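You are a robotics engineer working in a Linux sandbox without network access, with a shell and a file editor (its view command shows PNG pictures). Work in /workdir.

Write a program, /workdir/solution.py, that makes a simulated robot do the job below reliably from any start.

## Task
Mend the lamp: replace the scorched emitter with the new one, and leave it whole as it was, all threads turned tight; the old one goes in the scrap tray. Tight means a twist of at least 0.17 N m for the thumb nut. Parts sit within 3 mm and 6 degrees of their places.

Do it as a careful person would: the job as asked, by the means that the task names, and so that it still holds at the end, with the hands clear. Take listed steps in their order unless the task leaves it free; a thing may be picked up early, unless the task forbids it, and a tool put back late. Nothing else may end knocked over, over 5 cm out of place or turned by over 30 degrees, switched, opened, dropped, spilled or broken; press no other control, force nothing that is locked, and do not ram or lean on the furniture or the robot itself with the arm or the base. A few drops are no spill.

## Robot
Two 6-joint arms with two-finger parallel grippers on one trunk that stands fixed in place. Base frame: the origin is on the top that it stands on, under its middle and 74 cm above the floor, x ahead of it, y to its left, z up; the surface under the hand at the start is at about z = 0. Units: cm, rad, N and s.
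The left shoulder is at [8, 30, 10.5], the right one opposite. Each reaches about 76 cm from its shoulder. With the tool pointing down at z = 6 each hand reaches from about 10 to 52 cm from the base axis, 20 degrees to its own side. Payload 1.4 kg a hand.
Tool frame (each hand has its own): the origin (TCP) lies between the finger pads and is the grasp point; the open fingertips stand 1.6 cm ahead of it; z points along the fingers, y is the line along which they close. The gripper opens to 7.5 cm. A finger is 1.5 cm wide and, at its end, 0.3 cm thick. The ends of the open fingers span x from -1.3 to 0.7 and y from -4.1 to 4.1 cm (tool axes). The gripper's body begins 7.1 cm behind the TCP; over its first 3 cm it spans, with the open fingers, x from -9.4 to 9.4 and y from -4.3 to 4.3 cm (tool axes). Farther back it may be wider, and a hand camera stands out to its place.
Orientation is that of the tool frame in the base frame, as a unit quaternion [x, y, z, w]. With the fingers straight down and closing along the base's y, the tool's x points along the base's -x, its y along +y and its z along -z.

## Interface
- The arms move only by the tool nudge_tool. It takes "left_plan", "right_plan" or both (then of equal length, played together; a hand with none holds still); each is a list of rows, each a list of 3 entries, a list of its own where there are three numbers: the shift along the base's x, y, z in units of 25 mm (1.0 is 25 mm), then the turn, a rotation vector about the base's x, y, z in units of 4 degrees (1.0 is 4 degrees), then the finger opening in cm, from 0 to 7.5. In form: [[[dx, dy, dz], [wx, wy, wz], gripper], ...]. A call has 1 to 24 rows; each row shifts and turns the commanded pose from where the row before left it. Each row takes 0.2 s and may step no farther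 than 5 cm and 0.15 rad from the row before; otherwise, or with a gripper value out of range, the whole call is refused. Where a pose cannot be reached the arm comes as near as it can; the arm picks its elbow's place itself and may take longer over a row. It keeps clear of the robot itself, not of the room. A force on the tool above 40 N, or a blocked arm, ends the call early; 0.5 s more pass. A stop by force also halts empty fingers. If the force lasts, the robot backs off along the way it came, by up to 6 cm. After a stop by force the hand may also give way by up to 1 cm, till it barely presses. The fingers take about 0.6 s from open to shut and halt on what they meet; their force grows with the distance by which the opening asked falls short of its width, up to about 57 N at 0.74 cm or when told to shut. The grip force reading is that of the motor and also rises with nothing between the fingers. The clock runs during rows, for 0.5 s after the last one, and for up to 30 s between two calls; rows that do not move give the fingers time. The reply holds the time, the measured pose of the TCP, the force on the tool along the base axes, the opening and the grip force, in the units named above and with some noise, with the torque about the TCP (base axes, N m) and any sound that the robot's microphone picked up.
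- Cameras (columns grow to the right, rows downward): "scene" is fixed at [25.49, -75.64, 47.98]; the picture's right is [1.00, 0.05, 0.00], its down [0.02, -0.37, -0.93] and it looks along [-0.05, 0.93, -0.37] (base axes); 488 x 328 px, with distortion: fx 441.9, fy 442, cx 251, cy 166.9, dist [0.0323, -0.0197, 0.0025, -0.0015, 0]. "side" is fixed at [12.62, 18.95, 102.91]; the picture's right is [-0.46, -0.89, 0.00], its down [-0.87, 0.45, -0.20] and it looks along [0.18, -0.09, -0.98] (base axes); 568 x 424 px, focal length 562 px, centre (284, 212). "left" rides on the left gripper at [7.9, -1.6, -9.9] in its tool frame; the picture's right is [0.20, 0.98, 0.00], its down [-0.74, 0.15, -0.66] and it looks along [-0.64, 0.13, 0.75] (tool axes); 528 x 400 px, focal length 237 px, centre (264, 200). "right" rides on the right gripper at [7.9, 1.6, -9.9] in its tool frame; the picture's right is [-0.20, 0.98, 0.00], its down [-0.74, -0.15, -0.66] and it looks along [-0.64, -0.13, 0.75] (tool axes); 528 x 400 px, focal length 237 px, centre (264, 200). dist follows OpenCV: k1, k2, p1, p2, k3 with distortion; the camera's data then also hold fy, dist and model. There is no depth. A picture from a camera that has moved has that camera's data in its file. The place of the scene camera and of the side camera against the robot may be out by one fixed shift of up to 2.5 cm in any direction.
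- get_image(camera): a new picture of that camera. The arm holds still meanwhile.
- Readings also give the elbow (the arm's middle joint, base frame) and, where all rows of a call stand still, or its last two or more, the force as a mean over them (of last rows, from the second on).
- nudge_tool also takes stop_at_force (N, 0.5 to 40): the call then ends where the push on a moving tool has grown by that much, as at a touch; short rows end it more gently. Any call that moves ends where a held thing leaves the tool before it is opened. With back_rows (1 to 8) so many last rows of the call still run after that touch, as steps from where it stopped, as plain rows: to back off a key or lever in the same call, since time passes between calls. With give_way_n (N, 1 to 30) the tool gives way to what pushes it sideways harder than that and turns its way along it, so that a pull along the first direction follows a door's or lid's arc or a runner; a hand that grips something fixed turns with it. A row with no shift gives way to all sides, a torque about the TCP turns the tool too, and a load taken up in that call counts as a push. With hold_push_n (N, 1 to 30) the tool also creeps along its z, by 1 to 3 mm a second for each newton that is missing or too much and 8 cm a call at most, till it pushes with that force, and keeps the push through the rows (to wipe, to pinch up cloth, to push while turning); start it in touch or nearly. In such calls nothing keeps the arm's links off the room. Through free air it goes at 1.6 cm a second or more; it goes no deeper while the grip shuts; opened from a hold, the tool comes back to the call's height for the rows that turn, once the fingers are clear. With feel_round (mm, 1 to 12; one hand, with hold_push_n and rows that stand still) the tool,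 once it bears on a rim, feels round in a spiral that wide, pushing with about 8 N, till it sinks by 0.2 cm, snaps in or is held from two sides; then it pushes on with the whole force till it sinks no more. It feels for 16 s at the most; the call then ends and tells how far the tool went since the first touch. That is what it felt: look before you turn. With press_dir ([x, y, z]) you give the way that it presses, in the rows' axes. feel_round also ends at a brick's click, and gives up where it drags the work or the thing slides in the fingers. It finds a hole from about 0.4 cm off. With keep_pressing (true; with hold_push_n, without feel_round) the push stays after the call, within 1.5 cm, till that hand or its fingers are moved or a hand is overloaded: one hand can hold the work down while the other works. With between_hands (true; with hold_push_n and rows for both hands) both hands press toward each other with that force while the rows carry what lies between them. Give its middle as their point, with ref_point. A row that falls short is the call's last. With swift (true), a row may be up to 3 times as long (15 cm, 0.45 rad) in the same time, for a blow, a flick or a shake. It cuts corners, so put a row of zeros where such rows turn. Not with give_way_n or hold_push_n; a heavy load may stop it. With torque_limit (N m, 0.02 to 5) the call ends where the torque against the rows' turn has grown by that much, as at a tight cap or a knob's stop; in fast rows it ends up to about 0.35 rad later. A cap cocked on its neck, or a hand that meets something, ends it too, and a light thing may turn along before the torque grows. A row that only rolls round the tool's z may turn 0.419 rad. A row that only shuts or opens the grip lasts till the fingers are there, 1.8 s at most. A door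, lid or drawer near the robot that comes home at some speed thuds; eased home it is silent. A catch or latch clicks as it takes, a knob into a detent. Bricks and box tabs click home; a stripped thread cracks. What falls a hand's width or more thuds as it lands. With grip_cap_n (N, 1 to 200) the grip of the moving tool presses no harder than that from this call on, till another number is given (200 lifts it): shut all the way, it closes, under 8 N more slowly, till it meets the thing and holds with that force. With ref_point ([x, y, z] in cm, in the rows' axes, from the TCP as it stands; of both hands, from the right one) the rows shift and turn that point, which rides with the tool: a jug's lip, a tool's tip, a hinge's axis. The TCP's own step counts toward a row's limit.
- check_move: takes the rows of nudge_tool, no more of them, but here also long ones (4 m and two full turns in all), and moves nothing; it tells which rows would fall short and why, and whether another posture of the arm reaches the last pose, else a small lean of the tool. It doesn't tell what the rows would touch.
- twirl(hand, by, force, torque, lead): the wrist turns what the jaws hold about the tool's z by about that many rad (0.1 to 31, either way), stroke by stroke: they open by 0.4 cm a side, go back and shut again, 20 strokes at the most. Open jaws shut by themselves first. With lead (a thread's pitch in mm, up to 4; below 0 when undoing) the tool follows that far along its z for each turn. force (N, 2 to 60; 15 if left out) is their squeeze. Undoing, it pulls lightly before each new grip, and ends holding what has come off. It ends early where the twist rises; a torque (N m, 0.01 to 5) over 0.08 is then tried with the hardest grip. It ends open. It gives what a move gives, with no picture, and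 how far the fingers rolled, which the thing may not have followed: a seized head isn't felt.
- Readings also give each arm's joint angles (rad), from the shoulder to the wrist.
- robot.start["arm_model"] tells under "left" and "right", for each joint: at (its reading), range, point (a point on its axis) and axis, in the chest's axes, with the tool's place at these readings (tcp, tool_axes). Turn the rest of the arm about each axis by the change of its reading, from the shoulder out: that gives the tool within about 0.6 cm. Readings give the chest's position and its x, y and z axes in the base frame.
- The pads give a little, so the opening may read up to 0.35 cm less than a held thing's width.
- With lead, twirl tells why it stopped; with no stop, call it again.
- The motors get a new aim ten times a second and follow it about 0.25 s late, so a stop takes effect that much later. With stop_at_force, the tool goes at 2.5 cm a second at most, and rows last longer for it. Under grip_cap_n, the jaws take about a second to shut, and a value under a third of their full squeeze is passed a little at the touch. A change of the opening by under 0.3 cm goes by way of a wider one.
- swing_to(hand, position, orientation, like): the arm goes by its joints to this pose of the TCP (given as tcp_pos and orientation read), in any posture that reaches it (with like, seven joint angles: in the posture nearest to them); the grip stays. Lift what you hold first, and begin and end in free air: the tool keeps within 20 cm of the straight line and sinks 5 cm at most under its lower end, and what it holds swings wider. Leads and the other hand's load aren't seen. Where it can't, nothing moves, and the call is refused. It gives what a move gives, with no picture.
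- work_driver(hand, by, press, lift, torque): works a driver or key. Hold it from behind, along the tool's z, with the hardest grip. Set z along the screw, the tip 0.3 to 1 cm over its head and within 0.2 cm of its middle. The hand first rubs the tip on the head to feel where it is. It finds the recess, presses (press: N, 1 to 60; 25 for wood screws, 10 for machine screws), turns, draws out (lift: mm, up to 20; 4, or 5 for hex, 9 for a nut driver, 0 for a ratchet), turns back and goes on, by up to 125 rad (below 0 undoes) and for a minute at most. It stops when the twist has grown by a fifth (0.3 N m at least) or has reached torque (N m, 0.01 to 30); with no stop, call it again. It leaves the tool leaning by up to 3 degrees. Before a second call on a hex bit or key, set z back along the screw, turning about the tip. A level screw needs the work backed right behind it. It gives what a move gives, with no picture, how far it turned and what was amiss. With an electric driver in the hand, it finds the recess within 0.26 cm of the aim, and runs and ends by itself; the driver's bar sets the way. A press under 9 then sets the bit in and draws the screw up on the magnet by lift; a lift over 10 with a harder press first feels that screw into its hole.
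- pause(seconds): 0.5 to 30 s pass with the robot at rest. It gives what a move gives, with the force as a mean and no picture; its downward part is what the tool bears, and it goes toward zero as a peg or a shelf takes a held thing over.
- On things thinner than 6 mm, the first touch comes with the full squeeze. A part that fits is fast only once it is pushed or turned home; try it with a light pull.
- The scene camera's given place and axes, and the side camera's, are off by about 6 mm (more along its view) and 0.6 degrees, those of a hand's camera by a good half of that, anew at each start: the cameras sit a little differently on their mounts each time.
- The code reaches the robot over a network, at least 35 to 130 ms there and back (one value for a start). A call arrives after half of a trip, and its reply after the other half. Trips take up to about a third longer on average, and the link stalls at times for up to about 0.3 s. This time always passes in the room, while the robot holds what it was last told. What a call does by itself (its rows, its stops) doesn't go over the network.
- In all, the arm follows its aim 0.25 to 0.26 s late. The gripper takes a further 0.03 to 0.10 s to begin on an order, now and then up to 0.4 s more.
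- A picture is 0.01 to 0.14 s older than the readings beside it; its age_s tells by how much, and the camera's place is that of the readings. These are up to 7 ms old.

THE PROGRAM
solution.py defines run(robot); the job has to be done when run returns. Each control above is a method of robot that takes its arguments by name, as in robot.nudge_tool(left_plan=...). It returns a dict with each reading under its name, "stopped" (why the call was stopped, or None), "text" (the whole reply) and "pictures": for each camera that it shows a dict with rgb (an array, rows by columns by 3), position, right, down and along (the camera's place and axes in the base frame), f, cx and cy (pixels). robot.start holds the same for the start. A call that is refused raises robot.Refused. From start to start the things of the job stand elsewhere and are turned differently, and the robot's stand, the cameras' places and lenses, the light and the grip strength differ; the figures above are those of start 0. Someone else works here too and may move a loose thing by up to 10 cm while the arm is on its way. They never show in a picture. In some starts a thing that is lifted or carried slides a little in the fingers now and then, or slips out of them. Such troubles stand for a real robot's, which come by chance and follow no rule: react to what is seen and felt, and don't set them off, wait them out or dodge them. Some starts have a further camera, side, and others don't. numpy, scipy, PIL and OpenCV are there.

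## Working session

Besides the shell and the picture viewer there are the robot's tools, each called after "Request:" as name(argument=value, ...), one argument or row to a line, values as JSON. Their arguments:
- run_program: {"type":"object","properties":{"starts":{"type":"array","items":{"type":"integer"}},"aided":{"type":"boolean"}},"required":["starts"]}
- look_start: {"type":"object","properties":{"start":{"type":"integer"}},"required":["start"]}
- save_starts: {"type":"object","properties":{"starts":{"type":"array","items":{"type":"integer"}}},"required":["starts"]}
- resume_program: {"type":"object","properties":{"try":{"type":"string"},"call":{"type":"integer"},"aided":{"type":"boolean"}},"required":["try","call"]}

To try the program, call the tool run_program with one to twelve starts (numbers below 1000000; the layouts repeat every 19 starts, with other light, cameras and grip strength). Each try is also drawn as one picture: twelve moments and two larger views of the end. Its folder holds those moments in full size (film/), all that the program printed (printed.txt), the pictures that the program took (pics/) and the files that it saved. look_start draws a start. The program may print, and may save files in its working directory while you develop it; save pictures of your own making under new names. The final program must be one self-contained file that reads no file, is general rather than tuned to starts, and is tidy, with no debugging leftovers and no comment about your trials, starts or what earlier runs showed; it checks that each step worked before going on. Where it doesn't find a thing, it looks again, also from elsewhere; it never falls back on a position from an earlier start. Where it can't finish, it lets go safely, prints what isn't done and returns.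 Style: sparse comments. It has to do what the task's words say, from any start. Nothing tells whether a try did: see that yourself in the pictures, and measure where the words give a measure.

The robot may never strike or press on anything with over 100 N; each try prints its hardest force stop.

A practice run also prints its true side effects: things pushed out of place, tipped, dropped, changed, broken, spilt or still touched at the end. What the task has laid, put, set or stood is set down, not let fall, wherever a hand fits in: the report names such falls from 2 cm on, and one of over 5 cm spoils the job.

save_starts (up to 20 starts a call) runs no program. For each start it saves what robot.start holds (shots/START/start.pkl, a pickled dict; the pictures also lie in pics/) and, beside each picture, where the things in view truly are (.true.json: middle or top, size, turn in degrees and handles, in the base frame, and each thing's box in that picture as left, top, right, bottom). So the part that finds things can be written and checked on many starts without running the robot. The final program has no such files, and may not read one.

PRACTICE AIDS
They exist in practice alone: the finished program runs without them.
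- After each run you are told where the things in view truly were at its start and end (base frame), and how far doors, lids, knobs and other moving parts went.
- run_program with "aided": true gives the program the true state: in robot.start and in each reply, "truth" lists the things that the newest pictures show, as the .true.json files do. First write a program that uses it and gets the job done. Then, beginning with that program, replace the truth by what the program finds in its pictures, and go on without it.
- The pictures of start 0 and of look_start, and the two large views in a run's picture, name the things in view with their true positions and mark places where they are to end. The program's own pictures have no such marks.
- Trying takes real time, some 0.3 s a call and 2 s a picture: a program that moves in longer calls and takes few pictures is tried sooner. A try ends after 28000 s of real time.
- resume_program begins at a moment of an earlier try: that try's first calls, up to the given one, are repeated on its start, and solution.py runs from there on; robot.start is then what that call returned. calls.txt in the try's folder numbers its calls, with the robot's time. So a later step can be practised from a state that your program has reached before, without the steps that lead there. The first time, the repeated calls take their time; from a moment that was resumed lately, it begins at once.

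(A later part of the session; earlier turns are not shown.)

```bash
cd /workdir && cat src/g_job.py
```

```text
# ---------------------------------------------------------------- looking about

def find_lamp(view, foot):
    ground = grid(np.arange(5.0, 60), np.arange(-60.0, 60))
    ground = ground[(norm(ground[:, :2] - foot) < 46) & view.open_to_view(apply(view.world, ground + SINK_TOP * Z))]
    places = view.climb(LAMP, lying(LAMP, ground, [Z]), np.array([1, 1, 1, 0.3, 0.3, 1]))
    fit = best_of(view.refine(LAMP, T, T, springs(1, 0.1)) for T in places)
    T = inv(view.world) @ fit.T
    brass = min(view.likeness(NUT, fit.T @ flat(0, y, NUT_FOOT))[0] for y in (-STUD_Y, STUD_Y))
    LOG('find_lamp', round(fit.support, 2), round(fit.count), round(brass, 2), round(view.likeness(LAMP, fit.T)[0], 2), T[:3, 3], round(tilt_of(T) / DEG, 1))
    upright = tilt_of(T) < 10 * DEG and abs(T[2, 3]) < 4
    coloured = brass > 0.35 and view.likeness(LAMP, fit.T)[0] > 0.7
    return fit if upright and coloured and fit.support > 0.45 and fit.count > 150 else None


def choose_hand(hands):
    """The hand nearest to the lamp, with a view from it and the lamp's fit in that. The other hand is parked."""
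    for hand in hands:
        hand.move(raised(hand.tool(), 2), hand.post(0, 26, 15), hand.post(-0.45, 22, 15))
    for inward, hand in itertools.product((0.55, 0.85, 0.2, -0.2), hands):
        hand.move(hand.post(inward, 24, 19, 0.35))
        view = hand.look()
        fit = find_lamp(view, hand.foot)
        if fit and (inv(view.world) @ fit.T)[1, 3] * hand.side > -2:
            idle = hands[hand is hands[0]]
            for place in np.linspace(idle.foot, idle.tool()[:2, 3], 5):
                hand.bench.fence(place, ARM_RADIUS)
            hand.bench.fence(hand.foot, FOOT_RADIUS, FOOT_HEIGHT)
            return hand, view, fit
        hand.park()
    raise Trouble('the lamp was not found')


class Worker:
    """Finds, picks up, sets down and fits loose parts."""

    def __init__(self, hand):
        self.hand, self.bench = hand, hand.bench

    def survey(self, view, fit):
        hand, bench = self.hand, self.bench
        shots, sightings = [view.shot], [(hand.q, fit)]

        def views():
            return (View(data, hand.mount, gap, q, hand.forward(q + hand.usual_bias)) for data, gap, q in shots)
        lamp = hand.calibrate(sightings, inv(view.world) @ fit.T)
        stations = ((0, 12, 15, 0), (-0.7, 10, 14, 0.3), (-1.6, 4, 14, 0),
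                    (0, 2, 13, 0), (1.6, 4, 14, 0), (0.7, 9, 13, 0))
        for i, station in enumerate(stations):
            hand.move(hand.facing(lamp[:3, 3], *station), opening=3.0 if i < 2 else 7.5)
            view = hand.look(study=i < 2)
            shots.append(view.shot)
            fit = view.locate(LAMP, view.world @ lamp, springs(1, 0.05), reach=25)
            if fit.support > 0.45:
                sightings.append((hand.q, fit))
                lamp = hand.calibrate(sightings, lamp)
        if len(sightings) < 4:
            raise Trouble('the lamp could not be measured')
        lamp = max((lamp, lamp @ flat(0, 0, 0, np.pi)), key=lambda T: sum(
            view.refine(LAMP, view.world @ T, view.world @ T, springs(0.3, 0.02)).score for view in views()))
        places = (0, 0), (0, SINK_TOP), (0, FRAME_FOOT), (STUD_Y, NUT_FOOT), (-STUD_Y, NUT_FOOT)
        for thing, (y, z) in zip([bench.lamp, bench.old, bench.frame] + bench.nuts, places):
            thing.pose, thing.lost, thing.mounted = lamp @ flat(0, y, z), False, thing in (bench.old, bench.frame)
        for post in ((1.0, 22, 16), (0.6, 14, 14), (-0.1, 14, 14), (0.0, 24, 16)):
            hand.move(hand.post(*post))
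            shots.append(hand.look().shot)
        for view in views():
            bench.chart(view)
        for thing in (bench.tray, bench.new):
            spotted = [(bench.spot(thing, view), thing.pose) for view in views()]
            spotted = [(fit.score, T) for fit, T in spotted if fit and T[2, 3] < 0.5]
            if spotted:
                thing.pose = max(spotted, key=lambda pair: pair[0])[1]
            else:
                self.find(thing)
            bench.chart()
        bench.mark_leaflet()

    def viewpoints(self, thing):
        hand = self.hand
        places = ([] if thing.pose is None else [thing.middle()]) + [self.bench.lamp.middle()]
        for place, (turn, back) in itertools.product(places, ((0, 5), (1.6, 2), (-1.6, 2))):
            yield hand.facing(place, turn, back, 14)
        for (radius, lean), inward in itertools.product(((22, 0), (34, 0.2), (14, 0)), (1.0, 0.5, 0.0, -0.5)):
            yield hand.post(inward, radius, 15, lean)
        for inward, turn in itertools.product((0.9, 0.0), (-1.8, 1.8)):
            yield hand.post(inward, 18, 15) @ flat(0, 0, 0, turn)

    def find(self, thing, view=None):
        hand, bench = self.hand, self.bench
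        thing.lost, thing.mounted = True, False
        thing.side_unknown |= thing is bench.frame and not (thing.settled and tilt_of(thing.pose) < 0.2)
        views = itertools.chain([view or hand.look()], map(hand.look_from, list(self.viewpoints(thing))))
        for view in filter(None, views):
            bench.chart(view)
            if bench.spot(thing, view) and self.confirm(thing, view):
                if thing is bench.frame and thing.pose[2, 2] < 0:
                    thing.pose = thing.pose @ FRAME_FLIP
                LOG('FOUND', thing.name, thing.pose[:3, 3], round(yaw_of(thing.pose) / DEG), round(tilt_of(thing.pose) / DEG))
                return
        thing.mirages, thing.settled = [], thing is bench.tray
        raise Trouble(f'the {thing.name} was not found')

    def confirm(self, thing, view):
        """Looks at a thing just spotted from other sides, till one pose fits the views."""
        hand, bench, place = self.hand, self.bench, thing.middle()
        seen_from = wrap(np.arctan2(*(place - inv(view.world)[:3, 3])[1::-1]) - hand.bearing(place))
        turns = [turn for turn in (0, -1.0, 1.0, -1.7, 1.7) if abs(turn - seen_from) > 0.6][:3]
        views, guesses, sure = [view], [thing.pose] + thing.twins(thing.pose), False
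        by_tray = bench.tray in bench.known(thing) and norm(place - bench.tray.middle()) < thing.model.radius + 9

        def look(turn):
            return (hand.look_from(hand.facing(place, turn, 2, place[2] + 5))
                    or hand.look_from(hand.facing(place, turn, 7, place[2] + 5, 0.3)))
        for view in filter(None, map(look, turns)):
            if by_tray:
                bench.track(bench.tray, view)
            bench.chart(view)
            views.append(view)
            if bench.spot(thing, view):
                guesses += [thing.pose] + thing.twins(thing.pose)
            fits = bench.weigh(thing, guesses, views)
            bar = 61 + 8 * (min(thing.model.radius, 5) - len(fits))
            sure = len(fits) > 1 and any(fit.support > 0.45 and fit.score > bar for fit in fits)
            LOG('confirm', sure, thing.middle(), round(tilt_of(thing.pose) / DEG), len(views), [(round(fit.support, 2), round(fit.score)) for fit in fits])
            if sure and len(fits) == len(views) and (len(views) > 2 or bench.resting(thing, thing.pose) is not None):
                break
            if len(fits) < len(views) - 1:
                break
        thing.lost = not sure
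        thing.mirages += [] if sure else [place]
        return sure

    def sight(self, thing, twins=False):
        """Looks at a thing from close by. If it is not in its place, finds it and returns False."""
        view = self.hand.look()
        self.bench.chart(view)
        fit = self.bench.track(thing, view, twins, twins)
        if fit:
            self.hand.anchor(thing.pose @ inv(fit.T) @ self.hand.mount)
        else:
            thing.mirages.append(thing.middle())
            self.find(thing, view)
        return fit is not None

    # ------------------------------------------------------------ picking up

    def grips(self, part):
        """(cost, tool pose, width) for the ways to grip the part as it lies."""
        T, body = part.pose, part.model.solids[-1].points
        waist, R, scrap = body.mean(axis=0), part.pose[:3, :3], part is self.bench.old
        closings = [(s * R[:, i], cost) for i, cost in enumerate((0, 0.6, 0.3 if scrap else 1.2)) for s in (-1, 1)]
        if part.model is NUT:
            closings[:4] = [(R @ rot(k * np.pi / 8 * Z) @ X, 0) for k in range(16)]
        # A tilted part can also be taken by its edges, with the fingers level.
        closings += [(unit(y * (1, 1, 0)), cost + 0.8) for y, cost in closings if 0.15 < abs(y[2]) < 0.7]
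        shifts = (0, -2.5, 2.5, -3.8, 3.8) if part.model is FRAME else (0,) if part.model is NUT else (0, -1, 1)
        for y, cost in closings:
            width = np.ptp(apply(T, part.model.outline) @ y)
            if abs(y[2]) > 0.75 or width > 6:
                continue
            down = unit(y * y[2] - Z)
            square = np.arctan2(np.cross(down, -R[:, 2]) @ y, -down @ R[:, 2])
            along = unit(np.cross(y, R[:, 2])) if abs(y @ R[:, 2]) < 0.5 else R[:, 1]
            for roll in np.r_[np.clip(square, -0.95, 0.95), np.arange(-0.9, 0.91, 0.06)]:
                z = rot(roll * y) @ down
                tool = pose(apply(T, waist), np.c_[np.cross(y, z), y, z]) @ pose((-0.1, 0, -1.1))
                lowest = tool[2, 3] + min(tool[2, :3] @ (x, 0, TIP) for x in FINGER_CUTS[0][1:3])
                sunk = lowest - apply(T, waist)[2] + waist[2]
                turn = abs(wrap(heading_of(tool) - self.hand.bearing(T[:3, 3])))
                habit = part.grip is not None and part.model is not NUT and y @ R @ part.grip[:3, 1] > 0.9
                fumbled = sum(apart(S, tool) < 4 for S in part.fumbles)
                askew = angle_between(z, -Z if scrap else -R[:, 2])
                total = cost + askew + 0.02 * turn ** 2 - 0.1 * habit + 0.4 * fumbled
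                for shift, rise in itertools.product(shifts, (0.22, 0.45, 0.8)):
                    yield total + 0.4 * rise + 0.1 * abs(shift), pose(shift * along + (rise - sunk) * Z) @ tool, width

    def above(self, part, T, height=1.0):
        """T drawn back between the fingers' faces till their tips are that high over the part."""
        y = T[:3, 1]
        way = unit(Z - y * y[2])
        return pose(way * (part.span()[1] + height - apply(T, TIP * Z)[2]) / way[2]) @ T

    def shows(self, part, T):
        """Whether the camera sees most of the part from the tool's pose T."""
        eye, points = apply(T, inv(self.hand.mount)[:3, 3]), apply(part.pose, part.model.specks[::4, :3])
        hidden = [other.model.hides(apply(inv(other.pose), eye), apply(inv(other.pose), points))
                  for other in self.bench.known(part)]
        return np.any(hidden, axis=0).mean() < 0.4

    def choose_grip(self, part):
        hand, barred = self.hand, []
        for _, T, width in sorted(self.grips(part), key=lambda grip: grip[0]):
            if any(apart(S, T) < 2 for S in barred):
                continue
            for opening in (width + 1.4, width + 0.7):
                if hand.slack(T, opening, part) < 0 or hand.slack(T, width, part) < -0.1 or not self.shows(part, T):
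                    continue
                hover = self.above(part, T)
                way_in = [pose(p, T[:3, :3]) for p in np.linspace(T[:3, 3], hover[:3, 3], 4)[1:]]
                way_in += [raised(hover, 1.5), raised(hover, 3)]
                if all(hand.slack(S, opening, part) > 0 for S in way_in) and hand.reaches(T, way_in[-1]):
                    if hand.way_to(hover, opening):
                        LOG('grip', part.name, round(_, 2), round(opening - width, 1), T[:3, 3], round(heading_of(T), 2), round(np.pi - tilt_of(T), 2))
                        return inv(part.pose) @ T, width, opening
                    barred.append(T)
        return None

    def slides(self, part):
        """(cost, shift) for the best slide of the part in each direction that is open and not for the worse."""
        hand, bench, skin = self.hand, self.bench, apply(part.pose, part.model.specks[:, :3])
        free = remoteness(bench.heights > 0)
        grips = sorted(self.grips(part), key=lambda grip: grip[0])[:90:3]

        def gaps(shift):
            to_others = [bench.distance(skin + shift, [other]) for other in bench.known(part)]
            return np.array(to_others + [free[bench.cells(skin + shift)]])

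        def cost(shift):
            stuck = all(hand.slack(pose(shift) @ T, width + 2.4, part) < 0 for _, T, width in grips)
            remote = max(abs(norm((part.middle() + shift)[:2] - hand.foot) - 29) - 9, 0)
            return 2 * stuck + 0.2 * remote + 0.03 * norm(shift) - gaps(shift).min(axis=0).clip(0, 6).mean() / 2
        # The part may rub along the lamp, which is fixed, but along nothing else.
        least = np.minimum(gaps(0).min(axis=1), 0.8)
        least[0] -= 0.4
        most = cost(np.zeros(3)) + 0.3
        for angle in yaw_of(bench.lamp.pose) + np.arange(16) * np.pi / 8:
            shifts = np.outer(np.arange(1, 10), rot(angle * Z) @ X)
            shifts = list(itertools.takewhile(lambda shift: (gaps(shift).min(axis=1) >= least).all(), shifts))[2:]
            costs = [cost(shift) for shift in shifts]
            if costs and min(costs) < most:
                yield min(costs), shifts[np.argmin(costs)]

    def pushes(self, part):
        """(cost, tool pose, stroke) for the ways in which the shut fingers can push the part, or drag it by its top."""
        middle, bearing, (foot, top) = part.middle(), self.hand.bearing(part.middle()), part.span()
        turns = np.linspace(-2, 2, 13)
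        for cost, shift in self.slides(part):
            way = unit(shift)
            tip = middle - (((middle - apply(part.pose, part.model.outline)) @ way).max() + 1.5) * way
            for turn, lean, rise in itertools.product(turns, (0, 0.25, 0.5, -0.2), (0.35, 0.55, 0.8, 1.1)):
                T = downward((*tip[:2], foot + rise), bearing, lean) @ flat(0, 0, -TIP, turn)
                # The fingers' slanted back would ride up on the part.
                if foot + rise < top - 0.4 and T[:3, 0] @ way > -0.4:
                    yield cost + abs(lean) + rise + 0.3 * abs((way @ T[:3, :2]).prod()), T, shift + 0.9 * way
            if abs(part.pose[2, 2]) > 0.99:
                for turn in turns:
                    yield cost + 1.5 + 0.1 * abs(turn), downward((*middle[:2], top + TIP - 0.7), bearing + turn), shift

    def shove(self, part):
        """Slides a part on the table to a roomier place, if the fingers get at it."""
        hand = self.hand
        for _, T, stroke in sorted(self.pushes(part) if part.span()[0] < 2 else [], key=lambda push: push[0]):
            hover = raised(T, part.span()[1] + 1 - apply(T, TIP * Z)[2])
            stops = [T] + [pose(share * stroke) @ T for share in (0.25, 0.5, 0.75, 1)] + [pose(0.9 * stroke) @ hover]
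            clear = all(hand.slack(S, 0.5, part) > 0 for S in stops + [hover])
            if clear and hand.reaches(*stops) and hand.way_to(hover, 0.5):
< truncated lines 260-362 >
...      """After a mishap: frees the fingers of anything that they are not meant to hold, and rises."""
        hand = self.hand
        if not hand.held and hand.gap > hand.opening + 0.2:
            hand.fingers(min(hand.gap + 1.2, 7.5))
        self.lift(np.clip(13 - hand.tool()[2, 3], 0, 3))

    def let_go(self):
        hand, part = self.hand, self.hand.held
        hand.send([hand.q])
        hand.held = None
        roomy = (more for more in (1.3, 0.9) if hand.slack(raised(hand.tool(), 0.5), hand.gap + more, part) > 0)
        hand.move(self.above(part, hand.tool(), 1.8), opening=hand.gap + next(roomy, 0.6), pace=0.8)

    def held_squarely(self):
        part = self.hand.held
        tips = apply(part.grip, TIP * Z)
        if part.model is NUT:
            return tilt_of(part.grip) > np.pi - 0.12 and norm(tips[:2]) < 0.6 and -0.2 < tips[2] < 1.1
        return tilt_of(part.grip) > np.pi - 0.25 and abs(part.grip[0, 1]) > 0.9 and tips[2] > -0.1 and abs(tips[1]) < 3

    # ------------------------------------------------------------ setting down

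    def attitudes(self, any_side):
        """(cost, the tool's turn at heading zero) with which the held part comes to rest. Upright is cheapest."""
        part = self.hand.held
        slants = [(0, leeway) for leeway in (0, 0.09, 0.18, 0.3, 0.45, 0.8, 1.0)] + [(0.25, 0.3), (0.45, 0.5)]
        # A part that is held by its faces can only be tipped onto one of them. One on edge must not topple.
        most_flat = 1.0 if abs(part.grip[2, 1]) > 0.8 else 0.5
        most_on_edge = 0.5 if any_side else 0 if part.model is FRAME else 0.2
        for up, (lean, leeway) in itertools.product((Z, X, -X, Y, -Y, -Z), slants):
            R = downward((0, 0, 0), 0, lean)[:3, :3]
            turn = swing(R @ part.grip[:3, :3].T @ up, Z)
            if leeway <= (most_flat if up[2] else most_on_edge):
                cost = (0 if any_side else 20) * (1 - up[2]) + 6 * leeway + norm(turn)
                yield cost, rot(unit(turn) * max(norm(turn) - leeway, 0)) @ R

    def over(self, spot, R):
        """The tool's pose with that turn at which the held part touches down, its middle over the spot."""
        part = self.hand.held
        T = pose(R=R) @ inv(part.grip)
        return pose(spot - np.r_[apply(T, part.model.middle)[:2], apply(T, part.model.outline)[:, 2].min()], R)

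    def can_regrip(self, spot, heading, T):
        """Whether a part that the tool's pose T does not land upright has room for a leaning grip."""
        hand, part = self.hand, self.hand.held
        top = (T @ inv(part.grip))[:3, 2]
        if top[2] >= 0.7:
            return True
        if top[2] < -0.7:
            regrip = downward(spot + 2.4 * Z, heading, 0.84)
        else:
            regrip = downward(spot + 2.4 * Z, np.arctan2(-top[1], -top[0]), 0.6 if part.model is FRAME else 0.78)
        return all(hand.slack(pose(d) @ regrip, 6, part) > 0 for d in (X, -X, Y, -Y)) and hand.reaches(regrip)

    def choose_landing(self, spots, costs, any_side):
        hand, bench, part = self.hand, self.bench, self.hand.held
        fingers, heading_now, options = gripper_points(hand.gap + 1.4), heading_of(hand.tool()), []
        points = np.vstack([fingers, apply(inv(part.grip), part.model.outline)])
        for cost, R in self.attitudes(any_side):
            heights = apply(self.over(np.zeros(3), R), fingers)[:, 2]
            if (heights + 0.1 > np.minimum(0.1 * (TIP - fingers[:, 2]), 0.6)).all():
                for i, turn in itertools.product(np.argsort(costs)[:80], np.linspace(-1.8, 1.8, 13)):
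                    heading = hand.bearing(spots[i]) + turn
                    swung = abs(wrap(heading - heading_now))
                    options.append((cost + costs[i] + 0.1 * turn ** 2 + 0.3 * swung, spots[i], heading, R))
        options.sort(key=lambda option: option[0])
        barred, height = [], 4.2 if any_side else 3
        for choosy, (_, spot, heading, R) in itertools.product((not any_side, False), options):
            T = self.over(spot, rot(heading * Z) @ R)
            if any(apart(S, T) < 4 for S in barred) or (choosy and not self.can_regrip(spot, heading, T)):
                continue
            if (bench.clearance(apply(raised(T, 1.0), points), part).min() > 0.85
                    and hand.reaches(raised(T, -1), raised(T, height + 0.3))
                    and hand.slack(raised(T, 0.3), hand.gap + 1.4, part) > 0):
                if hand.way_to(raised(T, height), 0):
                    return spot, T[:3, :3]
                barred.append(T)
        raise Trouble(f'there is no room for the {part.name}')

    def touch_down(self, T):
        hand = self.hand
        for depth in (0.5, 1.0, 1.6):
            hand.move(raised(T, -depth), pace=0.5)
            LOG('down', round(hand.tool()[2, 3] - T[2, 3], 2), depth)
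            if hand.tool()[2, 3] > T[2, 3] - depth + 0.25:
                break
        self.let_go()

    def set_aside(self):
        """Sets the held part down on a roomy spot of the table."""
        hand, bench, part = self.hand, self.bench, self.hand.held
        for _ in range(4):
            free = remoteness(~bench.bare | (bench.heights > 0)).ravel()
            room = np.minimum(free, bench.distance(CELLS + 0.5 * Z, bench.known(part))) - part.model.radius
            radius, from_lamp = norm(CELLS[:, :2] - hand.foot), norm(CELLS - bench.lamp.middle())
            costs = 0.04 * norm(CELLS - part.middle()) + 0.07 * from_lamp + ((radius - 28) / 8) ** 2
            costs += 0.8 * (5 - room).clip(0) + 0.5 * (22 - norm(CELLS)).clip(0) + 0.2 * (from_lamp - 36).clip(0)
            good = (room > 1.5) & (radius < 45) & (from_lamp < 45) & (CELLS % 2 == 0).all(axis=1)
            spot, R = self.choose_landing(CELLS[good], costs[good], False)
            LOG('aside', part.name, spot)
            hand.travel(raised(self.over(spot, R), 3))
            view = hand.look()
            around = CELLS[norm(CELLS - spot) < part.model.radius + 1]
            points = apply(view.world, around)
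            taken = view.open_to_view(points, bench.others(view)) & ~view.colours[TABLE][view.pixels(points)]
            LOG('taken', taken.sum(), len(taken))
            if taken.sum() < 3 + 0.1 * len(around):
                if part.side_unknown and self.held_squarely():
                    part.side_unknown = False
                    hand.hold(part, part.grip if view.glass_on_top(view.world @ part.pose) else FRAME_FLIP @ part.grip)
                self.touch_down(self.over(spot, R))
                part.settled = tilt_of(part.pose) < 0.2
                part.settled = self.sight(part, twins=True)
                return
            bench.bare[bench.cells(around[taken])] = False
            bench.chart()
        raise Trouble(f'there is no room for the {part.name}')

    def in_tray(self, part):
        """Looks into the tray, where the part shows as a patch that is not red."""
        hand, bench, tray = self.hand, self.bench, self.bench.tray
        floor = grid(np.arange(-4, 4.1, 0.25), np.arange(-5.5, 5.6, 0.25)) + 0.5 * Z
        for back, lean in ((3, 0), (6, 0.2), (10, 0.4), (14, 0.5)):
            view = hand.look_from(hand.facing(tray.middle(), 0, back, 12, lean))
            fit = view and bench.track(tray, view)
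            if fit:
                view.world, points = fit.T @ inv(tray.pose), apply(fit.T, floor)
                patch = view.open_to_view(points, bench.others(view, part)) & ~view.colours[RED][view.pixels(points)]
                LOG('patch', patch.sum())
                if part.lost and patch.sum() > 50:
                    part.pose = tray.pose @ pose(floor[patch].mean(axis=0))
                part.lost, part.settled = patch.sum() <= 50, patch.sum() > 50
                return part.settled
            if view:
                self.find(tray, view)
        raise Trouble('the scrap tray cannot be looked into')

    def discard(self, part):
        hand, tray = self.hand, self.bench.tray
        if not hand.held:
            if part.settled and self.in_tray(part):
                return
            try:
                self.pick(part)
            except Trouble:
                # What has fallen into the tray is set down anew only if the fingers get at it.
                self.back_off()
                if part.mounted or not self.in_tray(part):
                    raise
                return
            self.lift(1.5)
        inside, landing = grid(np.linspace(-1.6, 1.6, 5), np.linspace(-3, 3, 7)) + 0.4 * Z, None
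        for _ in range(8):
            if tray.lost:
                self.find(tray)
            if landing is None:
                spot, R = self.choose_landing(apply(tray.pose, inside), 0.3 * norm(inside), True)
                landing = apply(inv(tray.pose), spot)
            T, before = self.over(apply(tray.pose, landing), R), tray.pose
            hand.travel(raised(T, 4.2))
            if not self.sight(tray) or apart(before, tray.pose) > 1:
                landing = None
                continue
            T = self.over(apply(tray.pose, landing), R)
            hand.move(raised(T, 3), raised(T, 1.5), pace=0.8)
            self.touch_down(T)
            if self.in_tray(part):
                return
            break
        raise Trouble(f'the {part.name} is not in the scrap tray')

    # ------------------------------------------------------------ fitting parts

    def take_squarely(self, part):
        """Picks the part up, by way of the table as often as it takes to turn it upright."""
        for _ in range(6):
            if not self.hand.held:
                self.pick(part)
                self.lift(1.5)
            self.hand.look()
            LOG('held', apply(part.grip, TIP * Z), round(180 - tilt_of(part.grip) / DEG, 1))
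            if self.held_squarely() and not part.side_unknown:
                return
            self.set_aside()
        raise Trouble(f'the {part.name} could not be gripped squarely')

    def miss(self, part, seat):
        """The held part's shift and turn from its seat, as a new picture shows them."""
        self.hand.look_at_lamp()
        if part.model is NUT:
            spin = flat(0, 0, 0, yaw_of(inv(seat) @ part.pose))
            part.grip, part.pose = spin @ part.grip, part.pose @ inv(spin)
        miss = twist_of(inv(seat) @ part.pose)
        LOG('miss', miss / (1, 1, 1, DEG, DEG, DEG))
        if not self.held_squarely() and miss[2] > 0.3:
            raise Trouble(f'the {part.name} slid in the fingers')
        return miss

    def caught(self, nut, seat):
        """Whether the stud's tip has caught the held nut, and so tells its distance better than the picture."""
        hand = self.hand
        miss, ray = (seat - nut.pose)[:3, 3], unit((nut.pose - hand.tool() @ inv(hand.mount))[:3, 3])
        LOG('caught', miss - (miss @ ray) * ray, round(miss @ ray, 2), round(tilt_of(nut.pose) / DEG, 1))
        if norm(np.cross(miss, ray)) > 0.13 or norm(miss) > 0.35:
            return False
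        nut.grip = inv(pose((miss @ ray) * ray) @ nut.pose) @ hand.tool()
        hand.anchor(pose(miss) @ nut.pose @ nut.grip)
        return True

    def thread(self, part, seat, tips):
        """Brings the held part onto the pins or studs that stand so high over the seat. Returns the seat as turned."""
        hand = self.hand
        turns = np.arange(0, 2 * np.pi, np.pi / 12 if part.model is NUT else np.pi)
        wanted = STROKE if part.model is NUT else 0

        def cost(T):
            tool = T @ inv(part.grip)
            turn = abs(wrap(heading_of(tool) - hand.bearing(T[:3, 3]) - wanted))
            as_it_was = part.model is FRAME and np.allclose(T, seat)
            return turn + 10 * (not hand.reaches(tool, raised(tool, 3))) - as_it_was
        seat = min((seat @ flat(0, 0, 0, turn) for turn in turns), key=cost)
        hand.travel(raised(seat, STUD_TOP + 1.2 - seat[2, 3]) @ part.grip)
        slack, pressed = 0.045, False
        for _ in range(50):
            miss = self.miss(part, seat)
            off, over = norm(miss[:2]) + 0.7 * part.model.radius * abs(miss[5]), miss[2] - tips
            if part.model is NUT and pressed and self.caught(part, seat):
                return seat
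            pressed = False
            if part.model is not NUT and over < -0.12 and off < 0.25:
                hand.move(raised(hand.tool(), -miss[2] - 0.3), pace=0.4)
                if self.miss(part, seat)[2] < 0.3:
                    return seat
                self.lift(tips + 0.5)
            elif over < 0.45 and off < slack + 0.03 * (over < 0.1) and norm(miss[3:5]) < 2.5 * DEG:
                # The shoulder alone lowers the hand with the least swerve.
                hand.hop(-(max(over, 0.15) + 0.3) / hand.jacobian(hand.q)[1][2, 1] * np.eye(6)[1])
                slack, pressed = 0.045, True
            elif over < 0.06:
                self.lift(0.35 - over)
            else:
                height = 0.3 if off < 0.3 or over < 0.5 else 0.6
                goal = raised(seat, tips + height) @ part.grip
                if over > height + 0.35:
                    hand.move(goal, pace=max(0.2, over / 5))
                else:
                    hand.correct(goal, inv(part.grip)[:3, 3], 0.12, 1.5 * DEG)
                slack = min(slack + 0.003, 0.09)
        raise Trouble(f'the {part.name} does not go onto its seat')

    def seated(self, part, height):
        """Looks whether the part sits in the middle of the lamp at that height."""
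        part.mounted = False
        view = self.hand.look_at_lamp()
        others = self.bench.others(view, part)
        seat = min((self.bench.lamp.pose @ flat(0, 0, height, turn) for turn in (0, np.pi)),
                   key=lambda T: abs(yaw_of(inv(T) @ part.pose)))
        fit = view.locate(part.model, view.world @ seat, springs(0.3, 0.05), others)
        miss = twist_of(inv(view.world @ seat) @ fit.T)
        LOG('seated', part.name, miss / (1, 1, 1, DEG, DEG, DEG))
        part.lost = not self.bench.judge(part, view, fit, others) or norm(miss[:3]) > 0.3 or norm(miss[3:]) > 5 * DEG
        part.mounted = not part.lost
        part.pose = seat @ flat(miss[0], miss[1], 0, miss[5]) if part.mounted else seat
        if part is self.bench.new and part.mounted and not view.chip_is_pale(fit.T):
            self.bench.swap_emitters()
        return part.mounted

    def fit(self, part, height, tips):
        self.take_squarely(part)
        self.thread(part, self.bench.lamp.pose @ flat(0, 0, height), tips - height)
        self.let_go()
        if not self.seated(part, height):
            raise Trouble(f'the {part.name} is not on its seat')

    def clear_away(self, part):
        """Gets the part off the lamp and onto the table."""
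        if not self.hand.held:
            if part.lost:
                self.find(part)
            if part.span()[1] < 4.5:
                return
            self.pick(part)
            self.lift(2.5)
        self.set_aside()
```

```bash
cd /workdir && sed -n 256,366p src/g_job.py; cat y79.py; cat dr.sh ev.sh; cat logw.py
```

```text
            hover = raised(T, part.span()[1] + 1 - apply(T, TIP * Z)[2])
            stops = [T] + [pose(share * stroke) @ T for share in (0.25, 0.5, 0.75, 1)] + [pose(0.9 * stroke) @ hover]
            clear = all(hand.slack(S, 0.5, part) > 0 for S in stops + [hover])
            if clear and hand.reaches(*stops) and hand.way_to(hover, 0.5):
                LOG('shove', part.name, part.middle(), T[:3, 3], round(heading_of(T), 2), round(np.pi - tilt_of(T), 2), stroke)
                before = part.middle()
                hand.travel(hover, 0.5)
                if not self.shows(part, hover) or self.sight(part):
                    hand.move(*(pose((part.middle() - before) * (1, 1, 0)) @ S for S in [hover] + stops), pace=0.8)
                    part.pose, part.settled, part.fumbles = pose(stroke) @ part.pose, False, []
                    self.find(part)
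                return True
        return False

    def pick(self, part):
        hand, planned = self.hand, None
        if part.lost:
            self.find(part)
        for attempt in range(16):
            fresh = planned is None or apart(planned, part.pose) > 0.8 + 0.08 * attempt
            if fresh:
                planned, choice = None, self.choose_grip(part)
                if (not choice or len(part.fumbles) > 2) and self.shove(part):
                    continue
                if not choice and self.bench.venture(part):
                    continue
                if not choice:
                    break
                planned, (grip, width, opening) = part.pose, choice
            hover = self.above(part, part.pose @ grip)
            miss = twist_of(pose(-TIP * Z) @ inv(hand.tool()) @ hover @ pose(TIP * Z))
            if norm(miss[:3]) > 1.2 or norm(miss[3:]) > 0.15 or hand.opening != opening:
                # Till the hand has got there, the grip counts as one that failed.
                part.fumbles.append(planned @ grip)
                hand.travel(hover, opening)
                part.fumbles.pop()
            elif norm(miss[:2]) > 0.15 + 0.02 * attempt or norm(miss[3:]) > 0.035 + 0.004 * attempt or attempt == 0:
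                hand.correct(hover, TIP * Z, 0.3, 1.3 * DEG)
            else:
                hand.move(part.pose @ grip, pace=0.6)
                if self.close_on(part, grip, width):
                    return
                part.fumbles, planned = part.fumbles + [planned @ grip], None
                continue
            if not self.sight(part, twins=fresh and attempt < 4):
                part.fumbles, planned = part.fumbles + [planned @ grip], None
        part.lost = True
        part.mirages.append(part.middle())
        raise Trouble(f'the {part.name} could not be gripped')

    def straddle(self, part, grip):
        """Whether the part shows between the open fingers, which are then put right."""
        hand, expected = self.hand, part.middle()
        for _ in range(3):
            view = hand.look()
            # Metal loses its colour in the hand's shadow.
            view.colours[WARM] = view.colours[OPAQUE]
            fit = self.bench.track(part, view)
            if not fit or norm(part.middle() - expected) > 0.6:
                return False
            hand.anchor(part.pose @ inv(fit.T) @ hand.mount)
            LOG('at', twist_of(inv(part.pose @ grip) @ hand.tool()) / (1, 1, 1, DEG, DEG, DEG))
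            size = (abs(apply(inv(hand.tool()) @ part.pose @ grip, TIP * Z) - TIP * Z) / (0.2, 0.35, 0.13)).max()
            if size > 1:
                hand.correct(part.pose @ grip, TIP * Z, 0.1)
            if size < 2:
                break
        return True

    def close_on(self, part, grip, width):
        hand = self.hand
        back, opening = self.above(part, hand.tool(), 2), hand.opening
        if self.straddle(part, grip):
            part.settled = False
            hand.fingers(max(width - 0.9, 0))
            LOG('closed', hand.gap, width)
            if hand.gap < hand.opening + 0.2 and abs(grip[2, 1]) > 0.15 and part.model is not NUT:
                # Squeezed by its edges, a tilted part rears up till the fingers have its faces.
                turn = rot(swing(Z, grip[:3, 1] * np.sign(grip[2, 1])))
                foot, part.pose = part.span()[0], part.pose @ pose(part.model.middle, turn) @ pose(-part.model.middle)
                part.pose, width = raised(part.pose, foot - part.span()[0]), np.ptp(part.model.outline[:, 2])
                hand.fingers(width - 0.9)
                LOG('SAYS reared', hand.gap, width)
            if part.model in EMITTERS and min(width, hand.gap) > 3 and (hand.gap > 3.75) != (width > 3.75):
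                # The fingers tell an emitter's length from its width better than the picture does.
                part.pose, width = part.pose @ flat(0, 0, 0, np.pi / 2), 7.6 - width
            if abs(hand.gap - width + 0.1) < 0.3:
                hand.hold(part, inv(part.pose) @ hand.tool())
                return True
            hand.fingers(opening)
        hand.move(back, pace=1)
        self.sight(part, twins=True)
        return False

    def lift(self, height):
        hand, part = self.hand, self.hand.held
        q, before = hand.q, hand.tool()
        for more in (0, 0.6):
            hand.move(raised(before, height + more), pace=0.5)
            if not part or hand.tool()[2, 3] > before[2, 3] + height - 0.9:
                return
        hand.send([q])
        hand.held = None
        raise Trouble(f'the {part.name} is stuck')

    def back_off(self):
        """After a mishap: frees the fingers of anything that they are not meant to hold, and rises."""
        hand = self.hand
        if not hand.held and hand.gap > hand.opening + 0.2:
            hand.fingers(min(hand.gap + 1.2, 7.5))
        self.lift(np.clip(13 - hand.tool()[2, 3], 0, 3))
from dev import *
import time
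np.set_printoptions(precision=2,suppress=True,legacy='1.25',linewidth=150)
for run,n,i in (('038_start324',461,5),('035_start319',623,5),('038_start328',352,2),('038_start326',196,2),('038_start324',418,2),('035_start322',563,2)):
    R=Replay(run);n=min(R.shots,key=lambda s:abs(s-n));b,h,v=R.at(n,True);w=Worker(h);t=b.things[i]
    if n==461: t.lost=True;b.spot(t,v)
    t.lost=False;t0=time.time();VERB[0]=1
    def tr(G,o=0): print('route',h.way_to(G,o) is not None);raise Trouble('')
    h.travel=tr
    try: w.set_aside() if h.held else w.pick(t)
    except Trouble as e: print(e,run,n,t.middle(),b.leeway.max(),round(time.time()-t0))
    VERB[0]=0
R=Replay('038_start328')
for n in (188,190,192):
    b,h,v=R.at(n,True);a=b.tray.pose;f=b.track(b.tray,v);print(n,bool(f),a[:3,3],b.tray.pose[:3,3],yaw_of(b.tray.pose)/DEG,[(x['centre'],x['yaw']) for x in R.L[n][2]['truth'] if x['name']=='scrap tray'])
#!/bin/bash
for d in runs/$1*; do echo "== $d"; awk '$3=="DROP"{printf "%s ",$1;f=""} $3=="FOUND"{f=f" "$NF} $3=="TROUBLE"{f=f" T"} $3=="RESULT"{print $1,$4,$6,$7"s",$8,$9,$10,$11,$12,$13,$14,"|",substr(f,1,60)} /Error|Interrupt:/{print}' $d/out.txt | tr -s ' '; done
#!/bin/bash
for d in runs/$1*; do echo "== $d"; awk '$3=="STEP"{printf "[%s %s %s %s] ",$1,$4,$6,$7} $3=="TROUBLE"||$3=="FOUND"||$3=="SAYS"{printf "\n   %s\n",substr($0,1,120)} /Error/{print}' $d/out.txt | grep -v '^$' | uniq -f2 | head -${2:-24}; done
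import zlib
class Logged:
    n=0;t=0
    def __init__(s,r):
        s._r=r;s.start=r.start;s.Refused=r.Refused;s.f=open('log.pkl','wb');s._w('start',{},r.start)
    def _w(s,n,k,o):
        import pickle
        o=dict(o);o['pictures']={c:{**p,'rgb':cv2.imencode('.png',p['rgb'])[1].tobytes()} for c,p in o.get('pictures',{}).items()}
        o['state']=_state()
        pickle.dump((n,k,o),s.f);s.f.flush()
    def __getattr__(s,n):
        def f(**k):
            o=getattr(s._r,n)(**k);s._w(n,k,o);Logged.n+=1;Logged.t=o.get('time_s',Logged.t)
            if n!='get_image' and extra(o)[1:]: LOG('SAYS',extra(o)[1:])
            if Logged.t>LIMIT: raise KeyboardInterrupt('too long')
            return o
        return f
_out=[];_hands=[];LIMIT=2500
def _state():
    if not _hands: return None
    b=_hands[0].bench
    return dict(things=[(t.pose,t.grip,t.lost) for t in b.things],hands={h.name:(h.mount,h.usual_bias,h.bias,b.things.index(h.held) if h.held else None,h.opening) for h in _hands},bare=np.packbits(b.bare),fences=zlib.compress(b.fences.astype(np.uint8).tobytes()),flags=[(t.mounted,t.settled) for t in b.things],seen=np.packbits(b.seen))
def P(*x):
    if not _out: _out.append(open('out.txt','w'));np.set_printoptions(precision=2,suppress=True,linewidth=200,legacy='1.25')
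    print(*x,file=_out[0],flush=True)
def LOG(*x): P(Logged.n,round(Logged.t),*x)
def WHY():
    import sys,traceback
    e=sys.exc_info()[1]
    return e if isinstance(e,Trouble) else 'BUG '+traceback.format_exc()
def extra(o): return [l for l in o['text'].split('\n') if not l.startswith(('left_','right_','chest','head pan','stops so','left joints','right joints'))]
_init=Hand.__init__
def _init2(s,*a):
    _init(s,*a);_hands.append(s)
Hand.__init__=_init2
_run=run
def run(robot):
    import traceback,time
    try: _run(Logged(robot))
    except BaseException: P(traceback.format_exc());print('FAILED',traceback.format_exc()[-150:])
    P('cpu',time.process_time())
```

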